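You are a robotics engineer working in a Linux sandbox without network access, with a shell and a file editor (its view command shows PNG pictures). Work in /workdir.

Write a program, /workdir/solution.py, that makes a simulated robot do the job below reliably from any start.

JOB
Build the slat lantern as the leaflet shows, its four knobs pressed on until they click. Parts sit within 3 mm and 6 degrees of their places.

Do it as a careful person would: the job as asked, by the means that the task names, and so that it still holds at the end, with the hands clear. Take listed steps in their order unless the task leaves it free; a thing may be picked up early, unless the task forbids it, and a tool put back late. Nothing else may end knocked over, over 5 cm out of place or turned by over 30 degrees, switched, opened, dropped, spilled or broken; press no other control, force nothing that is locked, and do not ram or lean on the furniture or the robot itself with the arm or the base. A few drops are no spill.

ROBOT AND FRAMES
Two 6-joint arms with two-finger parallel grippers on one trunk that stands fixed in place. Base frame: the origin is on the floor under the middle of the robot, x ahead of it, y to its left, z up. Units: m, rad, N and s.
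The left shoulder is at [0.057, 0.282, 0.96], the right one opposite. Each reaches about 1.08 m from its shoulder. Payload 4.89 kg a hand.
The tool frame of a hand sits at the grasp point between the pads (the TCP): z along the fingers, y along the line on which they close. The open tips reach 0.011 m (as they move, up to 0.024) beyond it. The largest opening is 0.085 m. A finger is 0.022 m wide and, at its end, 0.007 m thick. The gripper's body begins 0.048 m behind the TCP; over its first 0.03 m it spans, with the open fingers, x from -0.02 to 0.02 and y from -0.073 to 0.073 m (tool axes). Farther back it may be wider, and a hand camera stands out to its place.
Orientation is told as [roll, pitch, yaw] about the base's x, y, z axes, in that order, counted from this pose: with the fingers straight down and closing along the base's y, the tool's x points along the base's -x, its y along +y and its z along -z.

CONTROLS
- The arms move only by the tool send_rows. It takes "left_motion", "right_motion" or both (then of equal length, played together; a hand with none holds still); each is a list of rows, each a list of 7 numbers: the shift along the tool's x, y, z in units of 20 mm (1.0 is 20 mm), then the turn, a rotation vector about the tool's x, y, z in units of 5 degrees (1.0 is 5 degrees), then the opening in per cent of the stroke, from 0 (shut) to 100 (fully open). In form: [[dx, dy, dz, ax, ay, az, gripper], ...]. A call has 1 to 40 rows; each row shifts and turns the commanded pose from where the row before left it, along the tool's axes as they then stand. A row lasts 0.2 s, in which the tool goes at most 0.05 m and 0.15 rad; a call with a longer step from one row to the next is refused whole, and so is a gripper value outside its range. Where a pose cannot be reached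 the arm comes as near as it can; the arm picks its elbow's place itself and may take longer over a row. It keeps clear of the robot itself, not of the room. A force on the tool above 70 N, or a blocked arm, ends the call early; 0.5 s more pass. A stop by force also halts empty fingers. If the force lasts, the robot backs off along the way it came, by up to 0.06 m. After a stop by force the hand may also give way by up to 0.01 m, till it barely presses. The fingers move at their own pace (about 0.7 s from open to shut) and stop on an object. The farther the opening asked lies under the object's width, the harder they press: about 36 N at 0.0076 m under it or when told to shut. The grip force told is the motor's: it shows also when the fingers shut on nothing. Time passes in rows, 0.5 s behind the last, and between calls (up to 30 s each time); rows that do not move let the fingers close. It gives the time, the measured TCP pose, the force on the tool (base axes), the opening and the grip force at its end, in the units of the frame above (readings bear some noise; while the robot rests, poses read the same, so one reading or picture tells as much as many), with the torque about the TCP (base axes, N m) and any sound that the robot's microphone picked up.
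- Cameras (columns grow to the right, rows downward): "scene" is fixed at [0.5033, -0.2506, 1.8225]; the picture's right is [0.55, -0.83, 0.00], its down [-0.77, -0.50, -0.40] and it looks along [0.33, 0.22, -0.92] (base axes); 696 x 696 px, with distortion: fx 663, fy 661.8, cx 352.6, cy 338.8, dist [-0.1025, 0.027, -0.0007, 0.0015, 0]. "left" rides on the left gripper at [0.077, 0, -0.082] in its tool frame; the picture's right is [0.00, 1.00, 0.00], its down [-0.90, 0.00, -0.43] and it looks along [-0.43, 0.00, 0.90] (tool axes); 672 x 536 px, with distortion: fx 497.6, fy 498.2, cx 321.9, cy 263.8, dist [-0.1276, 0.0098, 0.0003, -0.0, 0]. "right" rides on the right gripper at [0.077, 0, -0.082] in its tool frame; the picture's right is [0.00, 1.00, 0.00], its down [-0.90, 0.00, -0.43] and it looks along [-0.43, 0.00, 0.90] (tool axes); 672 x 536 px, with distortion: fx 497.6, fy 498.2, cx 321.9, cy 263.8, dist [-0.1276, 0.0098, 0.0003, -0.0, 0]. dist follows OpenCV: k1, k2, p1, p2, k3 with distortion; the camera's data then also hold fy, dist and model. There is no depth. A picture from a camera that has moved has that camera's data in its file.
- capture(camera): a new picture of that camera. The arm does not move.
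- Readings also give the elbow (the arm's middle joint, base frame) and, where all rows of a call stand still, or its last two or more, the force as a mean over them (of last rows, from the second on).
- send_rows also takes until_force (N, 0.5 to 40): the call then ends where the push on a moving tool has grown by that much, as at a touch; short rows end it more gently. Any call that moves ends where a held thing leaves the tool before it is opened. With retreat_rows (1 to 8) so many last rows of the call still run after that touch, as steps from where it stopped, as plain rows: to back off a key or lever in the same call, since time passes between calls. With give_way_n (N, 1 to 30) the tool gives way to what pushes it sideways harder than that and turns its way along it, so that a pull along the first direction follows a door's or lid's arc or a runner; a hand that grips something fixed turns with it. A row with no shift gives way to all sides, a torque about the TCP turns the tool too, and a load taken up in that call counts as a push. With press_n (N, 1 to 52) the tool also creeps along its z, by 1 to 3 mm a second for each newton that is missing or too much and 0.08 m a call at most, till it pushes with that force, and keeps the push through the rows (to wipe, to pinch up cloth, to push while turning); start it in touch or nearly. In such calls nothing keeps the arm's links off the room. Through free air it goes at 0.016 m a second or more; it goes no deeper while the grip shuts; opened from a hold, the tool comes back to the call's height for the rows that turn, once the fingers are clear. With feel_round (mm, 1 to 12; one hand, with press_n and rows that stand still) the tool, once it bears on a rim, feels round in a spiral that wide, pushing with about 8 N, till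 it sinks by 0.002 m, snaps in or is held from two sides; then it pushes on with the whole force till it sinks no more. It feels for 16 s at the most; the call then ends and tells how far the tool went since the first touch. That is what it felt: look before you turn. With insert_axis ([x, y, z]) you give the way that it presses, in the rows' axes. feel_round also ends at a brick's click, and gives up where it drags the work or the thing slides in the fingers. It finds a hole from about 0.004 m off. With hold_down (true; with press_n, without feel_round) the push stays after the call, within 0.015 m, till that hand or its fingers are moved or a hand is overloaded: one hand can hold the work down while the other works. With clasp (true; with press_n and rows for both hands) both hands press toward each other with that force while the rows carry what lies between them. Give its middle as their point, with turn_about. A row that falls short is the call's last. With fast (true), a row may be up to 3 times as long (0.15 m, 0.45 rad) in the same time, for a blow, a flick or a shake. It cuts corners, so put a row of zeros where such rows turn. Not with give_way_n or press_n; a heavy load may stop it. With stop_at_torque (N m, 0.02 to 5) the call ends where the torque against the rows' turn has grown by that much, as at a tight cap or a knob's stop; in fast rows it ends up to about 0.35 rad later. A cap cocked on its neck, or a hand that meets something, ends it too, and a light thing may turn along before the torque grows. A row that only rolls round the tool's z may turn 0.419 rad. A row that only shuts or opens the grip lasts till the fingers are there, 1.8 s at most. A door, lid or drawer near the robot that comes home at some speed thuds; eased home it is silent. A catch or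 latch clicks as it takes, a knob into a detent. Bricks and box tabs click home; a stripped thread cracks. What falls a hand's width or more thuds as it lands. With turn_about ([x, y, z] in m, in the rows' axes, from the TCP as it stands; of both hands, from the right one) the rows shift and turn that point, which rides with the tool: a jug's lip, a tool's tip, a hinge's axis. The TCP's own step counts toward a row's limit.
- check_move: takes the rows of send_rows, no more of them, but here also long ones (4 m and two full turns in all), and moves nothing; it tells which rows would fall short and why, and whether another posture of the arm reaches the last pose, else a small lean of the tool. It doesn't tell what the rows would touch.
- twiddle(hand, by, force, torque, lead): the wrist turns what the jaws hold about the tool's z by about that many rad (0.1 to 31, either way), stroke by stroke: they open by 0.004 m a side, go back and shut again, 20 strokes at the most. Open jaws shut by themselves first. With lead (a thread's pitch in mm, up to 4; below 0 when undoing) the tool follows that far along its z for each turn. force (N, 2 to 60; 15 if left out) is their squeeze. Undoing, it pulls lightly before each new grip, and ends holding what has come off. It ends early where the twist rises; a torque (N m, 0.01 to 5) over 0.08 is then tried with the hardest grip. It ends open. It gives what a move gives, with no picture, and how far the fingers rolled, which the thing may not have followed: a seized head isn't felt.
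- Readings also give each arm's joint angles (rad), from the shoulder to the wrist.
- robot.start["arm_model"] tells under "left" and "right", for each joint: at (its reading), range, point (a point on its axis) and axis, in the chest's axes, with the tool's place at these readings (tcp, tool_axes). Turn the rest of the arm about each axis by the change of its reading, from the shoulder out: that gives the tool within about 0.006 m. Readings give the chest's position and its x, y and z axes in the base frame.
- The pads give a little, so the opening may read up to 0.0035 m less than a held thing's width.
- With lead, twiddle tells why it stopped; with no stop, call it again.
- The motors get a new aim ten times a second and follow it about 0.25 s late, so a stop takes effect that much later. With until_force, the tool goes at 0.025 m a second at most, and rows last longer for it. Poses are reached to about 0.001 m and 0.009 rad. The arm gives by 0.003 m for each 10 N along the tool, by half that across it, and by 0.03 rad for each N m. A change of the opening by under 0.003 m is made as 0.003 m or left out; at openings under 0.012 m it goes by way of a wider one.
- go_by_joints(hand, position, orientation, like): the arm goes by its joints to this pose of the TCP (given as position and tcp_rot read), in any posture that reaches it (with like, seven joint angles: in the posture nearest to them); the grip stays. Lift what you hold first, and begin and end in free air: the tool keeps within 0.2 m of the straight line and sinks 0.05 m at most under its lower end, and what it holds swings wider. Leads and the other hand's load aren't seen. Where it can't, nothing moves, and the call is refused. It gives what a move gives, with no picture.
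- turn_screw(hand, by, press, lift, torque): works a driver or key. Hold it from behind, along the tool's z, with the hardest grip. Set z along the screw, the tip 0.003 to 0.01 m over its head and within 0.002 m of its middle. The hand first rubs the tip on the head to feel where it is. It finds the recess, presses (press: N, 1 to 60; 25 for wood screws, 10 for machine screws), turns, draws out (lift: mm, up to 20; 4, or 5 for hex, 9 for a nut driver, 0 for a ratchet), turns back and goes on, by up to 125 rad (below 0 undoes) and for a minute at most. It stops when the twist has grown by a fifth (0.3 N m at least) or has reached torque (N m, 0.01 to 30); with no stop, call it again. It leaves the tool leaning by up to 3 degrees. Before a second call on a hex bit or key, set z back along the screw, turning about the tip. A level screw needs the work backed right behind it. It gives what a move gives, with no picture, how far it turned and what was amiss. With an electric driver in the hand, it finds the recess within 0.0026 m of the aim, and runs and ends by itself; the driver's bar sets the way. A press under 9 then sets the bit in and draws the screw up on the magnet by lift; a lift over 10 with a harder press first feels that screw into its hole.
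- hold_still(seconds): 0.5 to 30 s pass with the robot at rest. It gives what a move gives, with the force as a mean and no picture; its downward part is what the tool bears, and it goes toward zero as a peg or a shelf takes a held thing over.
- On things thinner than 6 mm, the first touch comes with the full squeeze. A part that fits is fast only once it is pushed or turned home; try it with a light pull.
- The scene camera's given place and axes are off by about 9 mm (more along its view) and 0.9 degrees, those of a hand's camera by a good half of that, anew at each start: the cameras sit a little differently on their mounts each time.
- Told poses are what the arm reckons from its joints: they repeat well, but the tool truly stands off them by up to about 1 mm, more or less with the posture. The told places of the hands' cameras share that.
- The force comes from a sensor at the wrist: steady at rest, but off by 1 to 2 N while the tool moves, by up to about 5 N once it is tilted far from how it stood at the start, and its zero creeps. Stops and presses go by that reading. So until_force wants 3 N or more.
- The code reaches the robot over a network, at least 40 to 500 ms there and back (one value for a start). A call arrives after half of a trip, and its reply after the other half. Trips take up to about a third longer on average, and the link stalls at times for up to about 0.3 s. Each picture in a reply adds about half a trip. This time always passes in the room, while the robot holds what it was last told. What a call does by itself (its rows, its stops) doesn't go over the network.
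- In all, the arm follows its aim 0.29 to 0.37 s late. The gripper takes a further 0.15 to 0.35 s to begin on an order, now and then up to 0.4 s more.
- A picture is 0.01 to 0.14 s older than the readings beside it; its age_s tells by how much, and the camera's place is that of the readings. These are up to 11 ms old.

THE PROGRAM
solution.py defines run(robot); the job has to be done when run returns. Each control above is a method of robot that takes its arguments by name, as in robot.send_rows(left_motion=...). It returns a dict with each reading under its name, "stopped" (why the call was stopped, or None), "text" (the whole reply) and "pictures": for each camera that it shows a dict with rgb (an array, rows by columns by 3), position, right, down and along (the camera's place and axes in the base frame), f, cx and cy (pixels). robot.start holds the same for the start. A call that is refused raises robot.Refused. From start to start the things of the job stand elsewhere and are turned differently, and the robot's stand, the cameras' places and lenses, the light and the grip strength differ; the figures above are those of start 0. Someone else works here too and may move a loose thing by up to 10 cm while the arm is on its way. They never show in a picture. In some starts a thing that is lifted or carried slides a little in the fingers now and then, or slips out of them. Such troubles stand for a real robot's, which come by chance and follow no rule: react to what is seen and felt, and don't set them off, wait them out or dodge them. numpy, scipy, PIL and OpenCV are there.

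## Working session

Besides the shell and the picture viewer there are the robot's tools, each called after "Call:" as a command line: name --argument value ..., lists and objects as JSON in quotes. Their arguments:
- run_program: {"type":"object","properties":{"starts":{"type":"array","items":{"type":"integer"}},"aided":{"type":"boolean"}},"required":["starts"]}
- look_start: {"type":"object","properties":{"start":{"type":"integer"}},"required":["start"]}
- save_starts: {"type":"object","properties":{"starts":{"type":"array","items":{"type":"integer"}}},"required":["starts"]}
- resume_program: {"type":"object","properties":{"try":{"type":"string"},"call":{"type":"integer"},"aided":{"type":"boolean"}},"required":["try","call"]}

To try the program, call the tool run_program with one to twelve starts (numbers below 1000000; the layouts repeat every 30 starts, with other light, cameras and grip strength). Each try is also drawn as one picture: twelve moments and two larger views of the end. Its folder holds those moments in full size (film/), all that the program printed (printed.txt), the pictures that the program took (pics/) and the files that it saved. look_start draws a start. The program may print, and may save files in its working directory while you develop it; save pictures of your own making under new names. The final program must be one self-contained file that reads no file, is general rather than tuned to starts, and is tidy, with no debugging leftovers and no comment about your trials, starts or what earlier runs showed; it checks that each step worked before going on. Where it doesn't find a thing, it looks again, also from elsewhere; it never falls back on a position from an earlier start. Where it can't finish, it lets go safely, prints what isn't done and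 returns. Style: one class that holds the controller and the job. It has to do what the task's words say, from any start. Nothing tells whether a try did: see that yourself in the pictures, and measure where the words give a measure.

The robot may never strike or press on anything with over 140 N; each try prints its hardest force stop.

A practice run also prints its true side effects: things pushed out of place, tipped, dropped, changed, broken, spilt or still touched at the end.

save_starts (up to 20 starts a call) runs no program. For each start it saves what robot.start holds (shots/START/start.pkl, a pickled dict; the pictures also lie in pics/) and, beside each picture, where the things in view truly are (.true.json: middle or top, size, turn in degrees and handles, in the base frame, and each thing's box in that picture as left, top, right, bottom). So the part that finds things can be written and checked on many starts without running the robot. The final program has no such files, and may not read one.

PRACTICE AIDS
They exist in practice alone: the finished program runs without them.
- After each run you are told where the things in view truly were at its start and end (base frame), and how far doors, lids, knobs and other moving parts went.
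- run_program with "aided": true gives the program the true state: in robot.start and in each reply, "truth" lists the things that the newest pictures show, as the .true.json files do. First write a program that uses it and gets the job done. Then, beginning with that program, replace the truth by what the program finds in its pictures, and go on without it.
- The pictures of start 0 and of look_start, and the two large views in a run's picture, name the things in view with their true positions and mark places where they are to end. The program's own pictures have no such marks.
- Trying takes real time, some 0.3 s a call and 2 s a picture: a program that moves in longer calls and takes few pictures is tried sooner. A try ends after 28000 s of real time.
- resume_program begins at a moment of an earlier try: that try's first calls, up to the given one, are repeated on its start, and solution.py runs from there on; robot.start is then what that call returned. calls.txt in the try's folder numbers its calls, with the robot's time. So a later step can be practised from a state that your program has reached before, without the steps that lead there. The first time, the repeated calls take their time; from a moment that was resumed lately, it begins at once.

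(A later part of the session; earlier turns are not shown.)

Call:
run_program --starts '[120,121,122,123,124,125,126,127,128,129,130,131]'

```text
start 120: the program ran to its end; ended at 1470 s after 957 calls; force stops 0; side effects: none; picture: runs/028_start120/film.png
truly, at the start (base frame, m): lantern base middle [0.777, -0.062, 0.754], turned -17.0 degrees; candle dish middle [0.785, -0.349, 0.75], turned 149.0 degrees; pillar candle middle [0.839, -0.426, 0.775], turned -113.0 degrees; corner post middle [0.844, -0.207, 0.83], turned -88.0 degrees; corner post middle [0.72, -0.21, 0.83], turned 2.0 degrees; door post middle [0.906, -0.205, 0.83], turned -88.0 degrees; door post middle [0.782, -0.209, 0.83], turned 92.0 degrees; red slat middle [0.799, 0.114, 0.765], turned -87.0 degrees; red slat middle [0.675, 0.108, 0.765], turned -87.0 degrees; red slat middle [0.891, 0.12, 0.765], turned -87.0 degrees; yellow slat middle [0.737, 0.111, 0.765], turned -87.0 degrees; yellow slat middle [0.922, 0.121, 0.765], turned -87.0 degrees; yellow slat middle [0.829, 0.116, 0.765], turned -87.0 degrees; teal slat middle [0.706, 0.109, 0.765], turned -87.0 degrees; teal slat middle [0.86, 0.118, 0.765], turned -87.0 degrees; teal slat middle [0.768, 0.113, 0.765], turned -87.0 degrees
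truly, at the end (base frame, m): lantern base middle [0.706, -0.049, 0.754], turned -17.0 degrees; candle dish middle [0.706, -0.049, 0.773], turned 162.0 degrees; pillar candle middle [0.705, -0.05, 0.803], turned -85.0 degrees; corner post middle [0.775, -0.012, 0.832], turned 163.0 degrees; corner post middle [0.743, -0.117, 0.832], turned 73.0 degrees; door post middle [0.67, 0.019, 0.832], turned -17.0 degrees; door post middle [0.638, -0.086, 0.832], turned -17.0 degrees; red slat middle [0.759, -0.064, 0.787], turned -107.0 degrees; red slat middle [0.691, -0.101, 0.787], turned -17.0 degrees; red slat middle [0.723, 0.003, 0.787], turned -17.0 degrees; yellow slat middle [0.69, -0.102, 0.826], turned -17.0 degrees; yellow slat middle [0.723, 0.003, 0.826], turned -17.0 degrees; yellow slat middle [0.759, -0.065, 0.826], turned -107.0 degrees; teal slat middle [0.69, -0.102, 0.865], turned -17.0 degrees; teal slat middle [0.722, 0.004, 0.865], turned -17.0 degrees; teal slat middle [0.76, -0.065, 0.865], turned -107.0 degrees
t565 the teal slat has slipped out of the fingers
t565 looking for the teal slat
t641 the teal slat has slipped out of the fingers
t641 looking for the teal slat
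t679 the teal slat has slipped out of the fingers
t679 looking for the teal slat
t843 looking for the slat rack
t855 looking for the teal slat
t1013 the teal slat has slipped out of the fingers
t1013 looking for the teal slat
t1320 the knob has slipped out of the fingers
t1320 looking for the knob
t1470 The lantern is built.
end t1470 calls 957 pics 249 cpu 100

start 121: the program ran to its end; ended at 1289 s after 774 calls; force stops 0; side effects: none; picture: runs/028_start121/film.png
truly, at the start (base frame, m): lantern base middle [0.755, 0.034, 0.754], turned -106.0 degrees; candle dish middle [0.694, -0.392, 0.75], turned 61.0 degrees; pillar candle middle [0.827, -0.218, 0.775], turned -71.0 degrees; corner post middle [0.856, -0.105, 0.83], turned -90.0 degrees; corner post middle [0.732, -0.105, 0.83], turned 0.0 degrees; door post middle [0.918, -0.105, 0.83], turned -90.0 degrees; door post middle [0.794, -0.105, 0.83], turned 90.0 degrees; red slat middle [0.86, 0.232, 0.765], turned -87.0 degrees; red slat middle [0.736, 0.227, 0.765], turned -87.0 degrees; red slat middle [0.952, 0.236, 0.765], turned -87.0 degrees; yellow slat middle [0.798, 0.229, 0.765], turned -87.0 degrees; yellow slat middle [0.983, 0.238, 0.765], turned -87.0 degrees; yellow slat middle [0.891, 0.234, 0.765], turned -87.0 degrees; teal slat middle [0.767, 0.228, 0.765], turned -87.0 degrees; teal slat middle [0.922, 0.235, 0.765], turned -87.0 degrees; teal slat middle [0.829, 0.231, 0.765], turned -87.0 degrees
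truly, at the end (base frame, m): lantern base middle [0.715, 0.023, 0.754], turned -106.0 degrees; candle dish middle [0.715, 0.022, 0.773], turned 107.0 degrees; pillar candle middle [0.715, 0.022, 0.803], turned -41.0 degrees; corner post middle [0.647, -0.015, 0.832], turned -16.0 degrees; corner post middle [0.753, -0.046, 0.832], turned 74.0 degrees; red slat middle [0.699, -0.031, 0.787], turned -16.0 degrees; red slat middle [0.768, 0.007, 0.787], turned -106.0 degrees; yellow slat middle [0.768, 0.007, 0.826], turned -106.0 degrees; yellow slat middle [0.699, -0.031, 0.826], turned -16.0 degrees; teal slat middle [0.768, 0.007, 0.865], turned -106.0 degrees; teal slat middle [0.7, -0.03, 0.865], turned -16.0 degrees; lantern top middle [0.715, 0.023, 0.917], turned 164.0 degrees; post knob middle [0.647, -0.015, 0.912], turned -65.0 degrees; post knob middle [0.678, 0.091, 0.912], turned 86.0 degrees; post knob middle [0.753, -0.045, 0.912], turned -5.0 degrees; post knob middle [0.784, 0.06, 0.912], turned 132.0 degrees
t90 the dish has slipped out of the fingers
t90 looking for the dish
t474 the red slat has slipped out of the fingers
t474 looking for the red slat
t785 the yellow slat has slipped out of the fingers
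t785 looking for the yellow slat
t1289 The lantern is built.
end t1289 calls 774 pics 203 cpu 81

start 122: the program ran to its end; ended at 1441 s after 780 calls; force stops 0; side effects: none; picture: runs/028_start122/film.png
truly, at the start (base frame, m): lantern base middle [0.893, -0.126, 0.754], turned 44.0 degrees; candle dish middle [0.932, -0.586, 0.75], turned -48.0 degrees; pillar candle middle [0.758, -0.458, 0.775], turned 142.0 degrees; corner post middle [0.856, -0.305, 0.83], turned -90.0 degrees; corner post middle [0.732, -0.305, 0.83], turned 0.0 degrees; door post middle [0.918, -0.305, 0.83], turned -90.0 degrees; door post middle [0.794, -0.305, 0.83], turned 90.0 degrees; red slat middle [0.883, 0.083, 0.765], turned -89.0 degrees; red slat middle [0.759, 0.081, 0.765], turned -89.0 degrees; red slat middle [0.976, 0.085, 0.765], turned -89.0 degrees; yellow slat middle [0.821, 0.082, 0.765], turned -89.0 degrees; yellow slat middle [1.007, 0.086, 0.765], turned -89.0 degrees; yellow slat middle [0.914, 0.084, 0.765], turned -89.0 degrees; teal slat middle [0.79, 0.082, 0.765], turned -89.0 degrees; teal slat middle [0.945, 0.084, 0.765], turned -89.0 degrees; teal slat middle [0.852, 0.083, 0.765], turned -89.0 degrees
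truly, at the end (base frame, m): lantern base middle [0.677, -0.05, 0.754], turned 85.0 degrees; candle dish middle [0.677, -0.05, 0.773], turned 23.0 degrees; pillar candle middle [0.677, -0.05, 0.803], turned -148.0 degrees; corner post middle [0.736, 0.0, 0.832], turned 176.0 degrees; door post middle [0.618, -0.101, 0.832], turned 86.0 degrees; door post middle [0.728, -0.109, 0.832], turned 86.0 degrees; red slat middle [0.681, 0.004, 0.787], turned -5.0 degrees; red slat middle [0.732, -0.054, 0.787], turned -94.0 degrees; red slat middle [0.622, -0.045, 0.787], turned 86.0 degrees; yellow slat middle [0.732, -0.055, 0.826], turned -94.0 degrees; teal slat middle [0.732, -0.054, 0.865], turned -94.0 degrees; lantern top middle [0.677, -0.05, 0.917], turned 175.0 degrees; post knob middle [0.627, 0.009, 0.912], turned 6.0 degrees; post knob middle [0.728, -0.109, 0.912], turned 124.0 degrees; post knob middle [0.736, 0.0, 0.912], turned -140.0 degrees; post knob middle [0.618, -0.101, 0.912], turned -66.0 degrees
t48 looking for the base
t442 looking for the base
t831 the teal slat has slipped out of the fingers
t831 looking for the teal slat
t1176 the knob has slipped out of the fingers
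t1176 looking for the knob
t1441 The lantern is built.
end t1441 calls 780 pics 199 cpu 81

start 123: the program ran to its end; ended at 1057 s after 670 calls; force stops 0; side effects: none; picture: runs/028_start123/film.png
truly, at the start (base frame, m): lantern base middle [0.928, 0.008, 0.754], turned 93.0 degrees; candle dish middle [0.995, -0.339, 0.75], turned -23.0 degrees; pillar candle middle [0.777, -0.399, 0.775], turned 38.0 degrees; corner post middle [0.85, -0.157, 0.83], turned -84.0 degrees; corner post middle [0.727, -0.17, 0.83], turned 6.0 degrees; door post middle [0.911, -0.15, 0.83], turned -84.0 degrees; door post middle [0.788, -0.163, 0.83], turned 96.0 degrees; red slat middle [0.808, 0.188, 0.765], turned -86.0 degrees; red slat middle [0.684, 0.178, 0.765], turned -86.0 degrees; red slat middle [0.9, 0.195, 0.765], turned -86.0 degrees; yellow slat middle [0.746, 0.183, 0.765], turned -86.0 degrees; yellow slat middle [0.931, 0.197, 0.765], turned -86.0 degrees; yellow slat middle [0.839, 0.19, 0.765], turned -86.0 degrees; teal slat middle [0.715, 0.18, 0.765], turned -86.0 degrees; teal slat middle [0.869, 0.192, 0.765], turned -86.0 degrees; teal slat middle [0.777, 0.185, 0.765], turned -86.0 degrees
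truly, at the end (base frame, m): lantern base middle [0.729, -0.006, 0.754], turned 89.0 degrees; candle dish middle [0.729, -0.006, 0.773], turned 6.0 degrees; pillar candle middle [0.728, -0.006, 0.803], turned 84.0 degrees; corner post middle [0.674, -0.06, 0.832], turned -1.0 degrees; corner post middle [0.784, -0.061, 0.832], turned 89.0 degrees; door post middle [0.785, 0.049, 0.832], turned -91.0 degrees; door post middle [0.675, 0.05, 0.832], turned -91.0 degrees; red slat middle [0.729, -0.061, 0.787], turned -1.0 degrees; red slat middle [0.784, -0.007, 0.787], turned -91.0 degrees; yellow slat middle [0.784, -0.006, 0.826], turned -90.0 degrees; yellow slat middle [0.729, -0.061, 0.826], turned -1.0 degrees; teal slat middle [0.785, -0.006, 0.865], turned -91.0 degrees; teal slat middle [0.729, -0.06, 0.865], turned 0.0 degrees; lantern top middle [0.73, -0.005, 0.917], turned -1.0 degrees; post knob middle [0.674, -0.06, 0.912], turned -17.0 degrees; post knob middle [0.785, 0.049, 0.912], turned 113.0 degrees
t682 the teal slat has slid in the fingers
t682 looking for the teal slat
t1057 The lantern is built.
end t1057 calls 670 pics 169 cpu 57

start 124: the program ran to its end; ended at 1184 s after 699 calls; force stops 0; side effects: none; picture: runs/028_start124/film.png
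truly, at the start (base frame, m): lantern base middle [0.82, 0.022, 0.754], turned -89.0 degrees; candle dish middle [0.681, 0.02, 0.75], turned 144.0 degrees; pillar candle middle [0.983, 0.063, 0.775], turned -127.0 degrees; corner post middle [0.877, -0.112, 0.83], turned -86.0 degrees; corner post middle [0.753, -0.122, 0.83], turned 4.0 degrees; door post middle [0.939, -0.108, 0.83], turned -86.0 degrees; door post middle [0.815, -0.117, 0.83], turned 94.0 degrees; red slat middle [0.874, 0.234, 0.765], turned -103.0 degrees; red slat middle [0.754, 0.261, 0.765], turned -103.0 degrees; red slat middle [0.965, 0.213, 0.765], turned -103.0 degrees; yellow slat middle [0.814, 0.247, 0.765], turned -103.0 degrees; yellow slat middle [0.995, 0.206, 0.765], turned -103.0 degrees; yellow slat middle [0.905, 0.227, 0.765], turned -103.0 degrees; teal slat middle [0.784, 0.254, 0.765], turned -103.0 degrees; teal slat middle [0.935, 0.22, 0.765], turned -103.0 degrees; teal slat middle [0.844, 0.241, 0.765], turned -103.0 degrees
truly, at the end (base frame, m): lantern base middle [0.706, 0.011, 0.754], turned -89.0 degrees; candle dish middle [0.706, 0.011, 0.773], turned 145.0 degrees; pillar candle middle [0.706, 0.011, 0.803], turned -132.0 degrees; corner post middle [0.652, -0.045, 0.832], turned 1.0 degrees; corner post middle [0.762, -0.044, 0.832], turned 91.0 degrees; door post middle [0.761, 0.066, 0.832], turned -89.0 degrees; door post middle [0.651, 0.065, 0.832], turned -89.0 degrees; red slat middle [0.707, -0.044, 0.787], turned -179.0 degrees; red slat middle [0.651, 0.009, 0.787], turned 90.0 degrees; red slat middle [0.761, 0.011, 0.787], turned 91.0 degrees; yellow slat middle [0.761, 0.011, 0.826], turned 91.0 degrees; yellow slat middle [0.707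, -0.044, 0.826], turned -179.0 degrees; teal slat middle [0.761, 0.011, 0.865], turned 91.0 degrees; teal slat middle [0.707, -0.044, 0.865], turned -179.0 degrees; lantern top middle [0.706, 0.011, 0.917], turned -179.0 degrees; post knob middle [0.651, 0.065, 0.912], turned -97.0 degrees
t156 looking for the candle
t1184 The lantern is built.
end t1184 calls 699 pics 173 cpu 67

start 125: the program ran to its end; ended at 1358 s after 881 calls; force stops 0; side effects: none; picture: runs/028_start125/film.png
truly, at the start (base frame, m): lantern base middle [0.863, -0.064, 0.754], turned 17.0 degrees; candle dish middle [0.794, -0.37, 0.75], turned -4.0 degrees; pillar candle middle [0.66, -0.479, 0.775], turned -86.0 degrees; corner post middle [0.846, -0.276, 0.83], turned -101.0 degrees; corner post middle [0.725, -0.252, 0.83], turned -11.0 degrees; door post middle [0.907, -0.287, 0.83], turned -101.0 degrees; door post middle [0.785, -0.264, 0.83], turned 79.0 degrees; red slat middle [0.823, 0.143, 0.765], turned -86.0 degrees; red slat middle [0.699, 0.133, 0.765], turned -86.0 degrees; red slat middle [0.916, 0.15, 0.765], turned -86.0 degrees; yellow slat middle [0.761, 0.138, 0.765], turned -86.0 degrees; yellow slat middle [0.947, 0.152, 0.765], turned -86.0 degrees; yellow slat middle [0.854, 0.145, 0.765], turned -86.0 degrees; teal slat middle [0.73, 0.135, 0.765], turned -86.0 degrees; teal slat middle [0.885, 0.147, 0.765], turned -86.0 degrees; teal slat middle [0.792, 0.14, 0.765], turned -86.0 degrees
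truly, at the end (base frame, m): lantern base middle [0.715, -0.044, 0.754], turned 17.0 degrees; candle dish middle [0.715, -0.044, 0.773], turned 13.0 degrees; pillar candle middle [0.714, -0.044, 0.803], turned -55.0 degrees; corner post middle [0.752, 0.025, 0.832], turned -163.0 degrees; corner post middle [0.784, -0.081, 0.832], turned 107.0 degrees; door post middle [0.647, -0.007, 0.832], turned 17.0 degrees; door post middle [0.678, -0.112, 0.832], turned 17.0 degrees; red slat middle [0.767, -0.028, 0.787], turned -73.0 degrees; red slat middle [0.731, -0.096, 0.787], turned -163.0 degrees; red slat middle [0.7, 0.009, 0.787], turned 17.0 degrees; yellow slat middle [0.73, -0.096, 0.826], turned -163.0 degrees; yellow slat middle [0.7, 0.009, 0.826], turned 17.0 degrees; yellow slat middle [0.768, -0.029, 0.826], turned -73.0 degrees; teal slat middle [0.731, -0.096, 0.865], turned 17.0 degrees; teal slat middle [0.699, 0.009, 0.865], turned 17.0 degrees; teal slat middle [0.768, -0.029, 0.865], turned -73.0 degrees
t240 the corner post has slid in the fingers
t240 looking for the corner post
t554 the yellow slat has slipped out of the fingers
t554 looking for the yellow slat
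t584 the yellow slat has slipped out of the fingers
t584 looking for the yellow slat
t628 looking for the yellow slat
t680 looking for the yellow slat
t896 the yellow slat has slipped out of the fingers
t896 looking for the yellow slat
t1358 The lantern is built.
end t1358 calls 881 pics 224 cpu 81

start 126: the program ran to its end; ended at 1217 s after 762 calls; force stops 0; side effects: none; picture: runs/028_start126/film.png
truly, at the start (base frame, m): lantern base middle [0.895, -0.064, 0.754], turned -17.0 degrees; candle dish middle [0.967, -0.311, 0.75], turned 35.0 degrees; pillar candle middle [0.743, -0.097, 0.775], turned 48.0 degrees; corner post middle [0.841, -0.214, 0.83], turned -86.0 degrees; corner post middle [0.717, -0.222, 0.83], turned 4.0 degrees; door post middle [0.903, -0.209, 0.83], turned -86.0 degrees; door post middle [0.779, -0.218, 0.83], turned 94.0 degrees; red slat middle [0.803, 0.143, 0.765], turned -78.0 degrees; red slat middle [0.681, 0.116, 0.765], turned -78.0 degrees; red slat middle [0.893, 0.162, 0.765], turned -78.0 degrees; yellow slat middle [0.742, 0.129, 0.765], turned -78.0 degrees; yellow slat middle [0.924, 0.169, 0.765], turned -78.0 degrees; yellow slat middle [0.833, 0.149, 0.765], turned -78.0 degrees; teal slat middle [0.712, 0.123, 0.765], turned -78.0 degrees; teal slat middle [0.863, 0.156, 0.765], turned -78.0 degrees; teal slat middle [0.772, 0.136, 0.765], turned -78.0 degrees
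truly, at the end (base frame, m): lantern base middle [0.719, -0.04, 0.754], turned -16.0 degrees; candle dish middle [0.718, -0.04, 0.773], turned 48.0 degrees; pillar candle middle [0.717, -0.04, 0.803], turned 48.0 degrees; corner post middle [0.787, -0.002, 0.832], turned 164.0 degrees; corner post middle [0.757, -0.108, 0.832], turned 74.0 degrees; door post middle [0.681, 0.028, 0.832], turned -16.0 degrees; door post middle [0.651, -0.078, 0.832], turned -16.0 degrees; red slat middle [0.771, -0.055, 0.787], turned -106.0 degrees; red slat middle [0.704, -0.094, 0.787], turned -16.0 degrees; red slat middle [0.733, 0.013, 0.787], turned -15.0 degrees; yellow slat middle [0.704, -0.093, 0.826], turned -16.0 degrees; yellow slat middle [0.734, 0.013, 0.826], turned -15.0 degrees; yellow slat middle [0.772, -0.054, 0.826], turned -106.0 degrees; teal slat middle [0.704, -0.093, 0.865], turned -16.0 degrees; teal slat middle [0.734, 0.013, 0.865], turned -16.0 degrees; teal slat middle [0.772, -0.054, 0.865], turned -106.0 degrees
t817 the knob has slipped out of the fingers
t817 looking for the knob
t930 the knob has slipped out of the fingers
t930 looking for the knob
t1217 The lantern is built.
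end t1217 calls 762 pics 196 cpu 71

start 127: the program ran to its end; ended at 1801 s after 910 calls; force stops 0; side effects: none; picture: runs/028_start127/film.png
truly, at the start (base frame, m): lantern base middle [0.888, -0.135, 0.754], turned -175.0 degrees; candle dish middle [0.723, -0.388, 0.75], turned -78.0 degrees; pillar candle middle [0.835, -0.563, 0.775], turned -30.0 degrees; corner post middle [0.858, -0.276, 0.83], turned -80.0 degrees; corner post middle [0.736, -0.298, 0.83], turned 10.0 degrees; door post middle [0.919, -0.265, 0.83], turned -80.0 degrees; door post middle [0.797, -0.287, 0.83], turned 100.0 degrees; red slat middle [0.8, 0.048, 0.765], turned -92.0 degrees; red slat middle [0.676, 0.052, 0.765], turned -92.0 degrees; red slat middle [0.893, 0.045, 0.765], turned -92.0 degrees; yellow slat middle [0.738, 0.05, 0.765], turned -92.0 degrees; yellow slat middle [0.924, 0.044, 0.765], turned -92.0 degrees; yellow slat middle [0.831, 0.047, 0.765], turned -92.0 degrees; teal slat middle [0.707, 0.051, 0.765], turned -92.0 degrees; teal slat middle [0.862, 0.046, 0.765], turned -92.0 degrees; teal slat middle [0.769, 0.049, 0.765], turned -92.0 degrees
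truly, at the end (base frame, m): lantern base middle [0.702, -0.099, 0.754], turned -172.0 degrees; candle dish middle [0.701, -0.1, 0.773], turned -24.0 degrees; pillar candle middle [0.701, -0.099, 0.803], turned 9.0 degrees; corner post middle [0.749, -0.036, 0.832], turned -171.0 degrees; corner post middle [0.765, -0.146, 0.832], turned 98.0 degrees; door post middle [0.64, -0.053, 0.832], turned 9.0 degrees; door post middle [0.656, -0.162, 0.832], turned 8.0 degrees; red slat middle [0.757, -0.091, 0.787], turned -81.0 degrees; red slat middle [0.711, -0.153, 0.787], turned 8.0 degrees; red slat middle [0.695, -0.045, 0.787], turned 9.0 degrees; yellow slat middle [0.71, -0.154, 0.826], turned -172.0 degrees; yellow slat middle [0.694, -0.045, 0.826], turned 9.0 degrees; yellow slat middle [0.757, -0.092, 0.826], turned -82.0 degrees; teal slat middle [0.711, -0.154, 0.865], turned 9.0 degrees; teal slat middle [0.757, -0.09, 0.865], turned 99.0 degrees; lantern top middle [0.702, -0.099, 0.917], turned -82.0 degrees
t755 looking for the red slat
t790 looking for the red slat
t909 looking for the red slat
t1588 looking for the knob
t1801 The lantern is built.
end t1801 calls 910 pics 224 cpu 96

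start 128: the program ran to its end; ended at 978 s after 621 calls; force stops 0; side effects: none; picture: runs/028_start128/film.png
truly, at the start (base frame, m): lantern base middle [0.81, 0.088, 0.754], turned 84.0 degrees; candle dish middle [0.998, 0.066, 0.75], turned -98.0 degrees; pillar candle middle [0.651, -0.118, 0.775], turned 171.0 degrees; corner post middle [0.865, -0.097, 0.83], turned -82.0 degrees; corner post middle [0.742, -0.115, 0.83], turned 8.0 degrees; door post middle [0.926, -0.088, 0.83], turned -82.0 degrees; door post middle [0.803, -0.106, 0.83], turned 98.0 degrees; red slat middle [0.788, 0.247, 0.765], turned -89.0 degrees; red slat middle [0.664, 0.245, 0.765], turned -89.0 degrees; red slat middle [0.881, 0.249, 0.765], turned -89.0 degrees; yellow slat middle [0.726, 0.246, 0.765], turned -89.0 degrees; yellow slat middle [0.912, 0.249, 0.765], turned -89.0 degrees; yellow slat middle [0.819, 0.248, 0.765], turned -89.0 degrees; teal slat middle [0.695, 0.246, 0.765], turned -89.0 degrees; teal slat middle [0.85, 0.248, 0.765], turned -89.0 degrees; teal slat middle [0.757, 0.247, 0.765], turned -89.0 degrees
truly, at the end (base frame, m): lantern base middle [0.701, 0.029, 0.754], turned 85.0 degrees; candle dish middle [0.7, 0.029, 0.773], turned -103.0 degrees; pillar candle middle [0.7, 0.029, 0.803], turned -179.0 degrees; corner post middle [0.641, -0.021, 0.832], turned -6.0 degrees; corner post middle [0.751, -0.031, 0.832], turned 85.0 degrees; door post middle [0.761, 0.078, 0.832], turned -94.0 degrees; door post middle [0.651, 0.089, 0.832], turned -95.0 degrees; red slat middle [0.696, -0.026, 0.787], turned -5.0 degrees; red slat middle [0.646, 0.034, 0.787], turned -95.0 degrees; red slat middle [0.755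, 0.024, 0.787], turned -95.0 degrees; yellow slat middle [0.756, 0.024, 0.826], turned -96.0 degrees; yellow slat middle [0.696, -0.026, 0.826], turned -5.0 degrees; teal slat middle [0.755, 0.024, 0.865], turned -95.0 degrees; teal slat middle [0.695, -0.026, 0.865], turned -5.0 degrees; lantern top middle [0.701, 0.029, 0.917], turned 175.0 degrees; post knob middle [0.641, -0.021, 0.912], turned -27.0 degrees
t978 The lantern is built.
end t978 calls 621 pics 155 cpu 53

start 129: the program ran to its end; ended at 1258 s after 735 calls; force stops 0; side effects: none; picture: runs/028_start129/film.png
truly, at the start (base frame, m): lantern base middle [0.776, -0.038, 0.754], turned 140.0 degrees; candle dish middle [0.752, -0.287, 0.75], turned 88.0 degrees; pillar candle middle [0.984, -0.03, 0.775], turned 145.0 degrees; corner post middle [0.926, -0.193, 0.83], turned -92.0 degrees; corner post middle [0.802, -0.189, 0.83], turned -2.0 degrees; door post middle [0.988, -0.195, 0.83], turned -92.0 degrees; door post middle [0.864, -0.191, 0.83], turned 88.0 degrees; red slat middle [0.823, 0.162, 0.765], turned -92.0 degrees; red slat middle [0.699, 0.166, 0.765], turned -92.0 degrees; red slat middle [0.916, 0.158, 0.765], turned -92.0 degrees; yellow slat middle [0.761, 0.164, 0.765], turned -92.0 degrees; yellow slat middle [0.947, 0.157, 0.765], turned -92.0 degrees; yellow slat middle [0.854, 0.161, 0.765], turned -92.0 degrees; teal slat middle [0.73, 0.165, 0.765], turned -92.0 degrees; teal slat middle [0.885, 0.16, 0.765], turned -92.0 degrees; teal slat middle [0.792, 0.163, 0.765], turned -92.0 degrees
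truly, at the end (base frame, m): lantern base middle [0.728, -0.007, 0.754], turned 141.0 degrees; pillar candle middle [0.727, -0.006, 0.803], turned 121.0 degrees; corner post middle [0.651, -0.015, 0.832], turned -39.0 degrees; corner post middle [0.736, -0.084, 0.832], turned 51.0 degrees; door post middle [0.805, 0.001, 0.832], turned -129.0 degrees; door post middle [0.72, 0.07, 0.832], turned -129.0 degrees; red slat middle [0.693, -0.05, 0.787], turned -39.0 degrees; red slat middle [0.685, 0.028, 0.787], turned 51.0 degrees; red slat middle [0.771, -0.041, 0.787], turned 51.0 degrees; yellow slat middle [0.686, 0.028, 0.826], turned 51.0 degrees; yellow slat middle [0.771, -0.041, 0.826], turned 51.0 degrees; yellow slat middle [0.694, -0.049, 0.826], turned -39.0 degrees; teal slat middle [0.685, 0.028, 0.865], turned 51.0 degrees; teal slat middle [0.771, -0.041, 0.865], turned 50.0 degrees; teal slat middle [0.694, -0.05, 0.865], turned -39.0 degrees; lantern top middle [0.728, -0.007, 0.917], turned 141.0 degrees
t83 looking for the dish
t870 the teal slat has slipped out of the fingers
t870 looking for the teal slat
t1258 The lantern is built.
end t1258 calls 735 pics 182 cpu 66

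start 130: the program ran to its end; ended at 1059 s after 647 calls; force stops 0; side effects: none; picture: runs/028_start130/film.png
truly, at the start (base frame, m): lantern base middle [0.776, -0.046, 0.754], turned -118.0 degrees; candle dish middle [0.757, -0.377, 0.75], turned 68.0 degrees; pillar candle middle [0.986, -0.104, 0.775], turned -71.0 degrees; corner post middle [0.81, -0.215, 0.83], turned -90.0 degrees; corner post middle [0.686, -0.215, 0.83], turned 0.0 degrees; door post middle [0.872, -0.216, 0.83], turned -90.0 degrees; door post middle [0.748, -0.215, 0.83], turned 90.0 degrees; red slat middle [0.826, 0.186, 0.765], turned -89.0 degrees; red slat middle [0.702, 0.183, 0.765], turned -89.0 degrees; red slat middle [0.919, 0.188, 0.765], turned -89.0 degrees; yellow slat middle [0.764, 0.184, 0.765], turned -89.0 degrees; yellow slat middle [0.95, 0.188, 0.765], turned -89.0 degrees; yellow slat middle [0.857, 0.186, 0.765], turned -89.0 degrees; teal slat middle [0.733, 0.184, 0.765], turned -89.0 degrees; teal slat middle [0.888, 0.187, 0.765], turned -89.0 degrees; teal slat middle [0.795, 0.185, 0.765], turned -89.0 degrees
truly, at the end (base frame, m): lantern base middle [0.717, -0.015, 0.754], turned -120.0 degrees; candle dish middle [0.717, -0.015, 0.773], turned 98.0 degrees; pillar candle middle [0.717, -0.015, 0.803], turned -71.0 degrees; corner post middle [0.792, 0.005, 0.832], turned 149.0 degrees; corner post middle [0.737, -0.09, 0.832], turned 60.0 degrees; door post middle [0.697, 0.061, 0.832], turned -30.0 degrees; door post middle [0.642, -0.035, 0.832], turned -30.0 degrees; red slat middle [0.764, -0.042, 0.787], turned 60.0 degrees; red slat middle [0.689, -0.062, 0.787], turned -29.0 degrees; red slat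 middle [0.744, 0.032, 0.787], turned -30.0 degrees; yellow slat middle [0.69, -0.062, 0.826], turned -30.0 degrees; yellow slat middle [0.745, 0.033, 0.826], turned -30.0 degrees; yellow slat middle [0.765, -0.043, 0.826], turned 60.0 degrees; teal slat middle [0.744, 0.033, 0.865], turned -30.0 degrees; teal slat middle [0.765, -0.042, 0.865], turned 60.0 degrees; lantern top middle [0.717, -0.015, 0.917], turned 60.0 degrees
t1059 The lantern is built.
end t1059 calls 647 pics 162 cpu 51

start 131: the program ran to its end; ended at 1635 s after 904 calls; force stops 0; side effects: none; picture: runs/028_start131/film.png
truly, at the start (base frame, m): lantern base middle [0.775, 0.076, 0.754], turned -175.0 degrees; candle dish middle [0.79, -0.222, 0.75], turned -71.0 degrees; pillar candle middle [0.671, -0.198, 0.775], turned 33.0 degrees; corner post middle [0.89, -0.115, 0.83], turned -84.0 degrees; corner post middle [0.767, -0.127, 0.83], turned 6.0 degrees; door post middle [0.952, -0.109, 0.83], turned -84.0 degrees; door post middle [0.829, -0.121, 0.83], turned 96.0 degrees; red slat middle [0.878, 0.251, 0.765], turned -91.0 degrees; red slat middle [0.754, 0.252, 0.765], turned -91.0 degrees; red slat middle [0.971, 0.25, 0.765], turned -91.0 degrees; yellow slat middle [0.816, 0.251, 0.765], turned -91.0 degrees; yellow slat middle [1.002, 0.25, 0.765], turned -91.0 degrees; yellow slat middle [0.909, 0.251, 0.765], turned -91.0 degrees; teal slat middle [0.785, 0.252, 0.765], turned -91.0 degrees; teal slat middle [0.94, 0.25, 0.765], turned -91.0 degrees; teal slat middle [0.847, 0.251, 0.765], turned -91.0 degrees
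truly, at the end (base frame, m): lantern base middle [0.706, 0.026, 0.754], turned -174.0 degrees; candle dish middle [0.706, 0.026, 0.773], turned -65.0 degrees; pillar candle middle [0.705, 0.025, 0.803], turned 34.0 degrees; corner post middle [0.657, -0.034, 0.832], turned 5.0 degrees; corner post middle [0.766, -0.023, 0.832], turned 95.0 degrees; door post middle [0.756, 0.086, 0.832], turned -83.0 degrees; door post middle [0.646, 0.075, 0.832], turned -84.0 degrees; red slat middle [0.711, -0.029, 0.787], turned 6.0 degrees; red slat middle [0.761, 0.031, 0.787], turned -85.0 degrees; yellow slat middle [0.761, 0.031, 0.826], turned -85.0 degrees; yellow slat middle [0.711, -0.029, 0.826], turned 6.0 degrees; teal slat middle [0.762, 0.032, 0.865], turned -85.0 degrees; teal slat middle [0.712, -0.029, 0.865], turned 6.0 degrees; lantern top middle [0.706, 0.026, 0.917], turned -174.0 degrees; post knob middle [0.657, -0.034, 0.912], turned 169.0 degrees; post knob middle [0.646, 0.075, 0.912], turned -126.0 degrees
t52 looking for the knob
t194 the candle has slipped out of the fingers
t194 looking for the candle
t225 the candle has slid in the fingers
t225 looking for the candle
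t1136 the knob has slipped out of the fingers
t1136 looking for the knob
t1146 the knob can't be taken up
t1146 the knob can't be taken up
t1182 the knob can't be taken up
t1244 looking for the knob
t1634 The lantern is built.
end t1634 calls 904 pics 241 cpu 142
```

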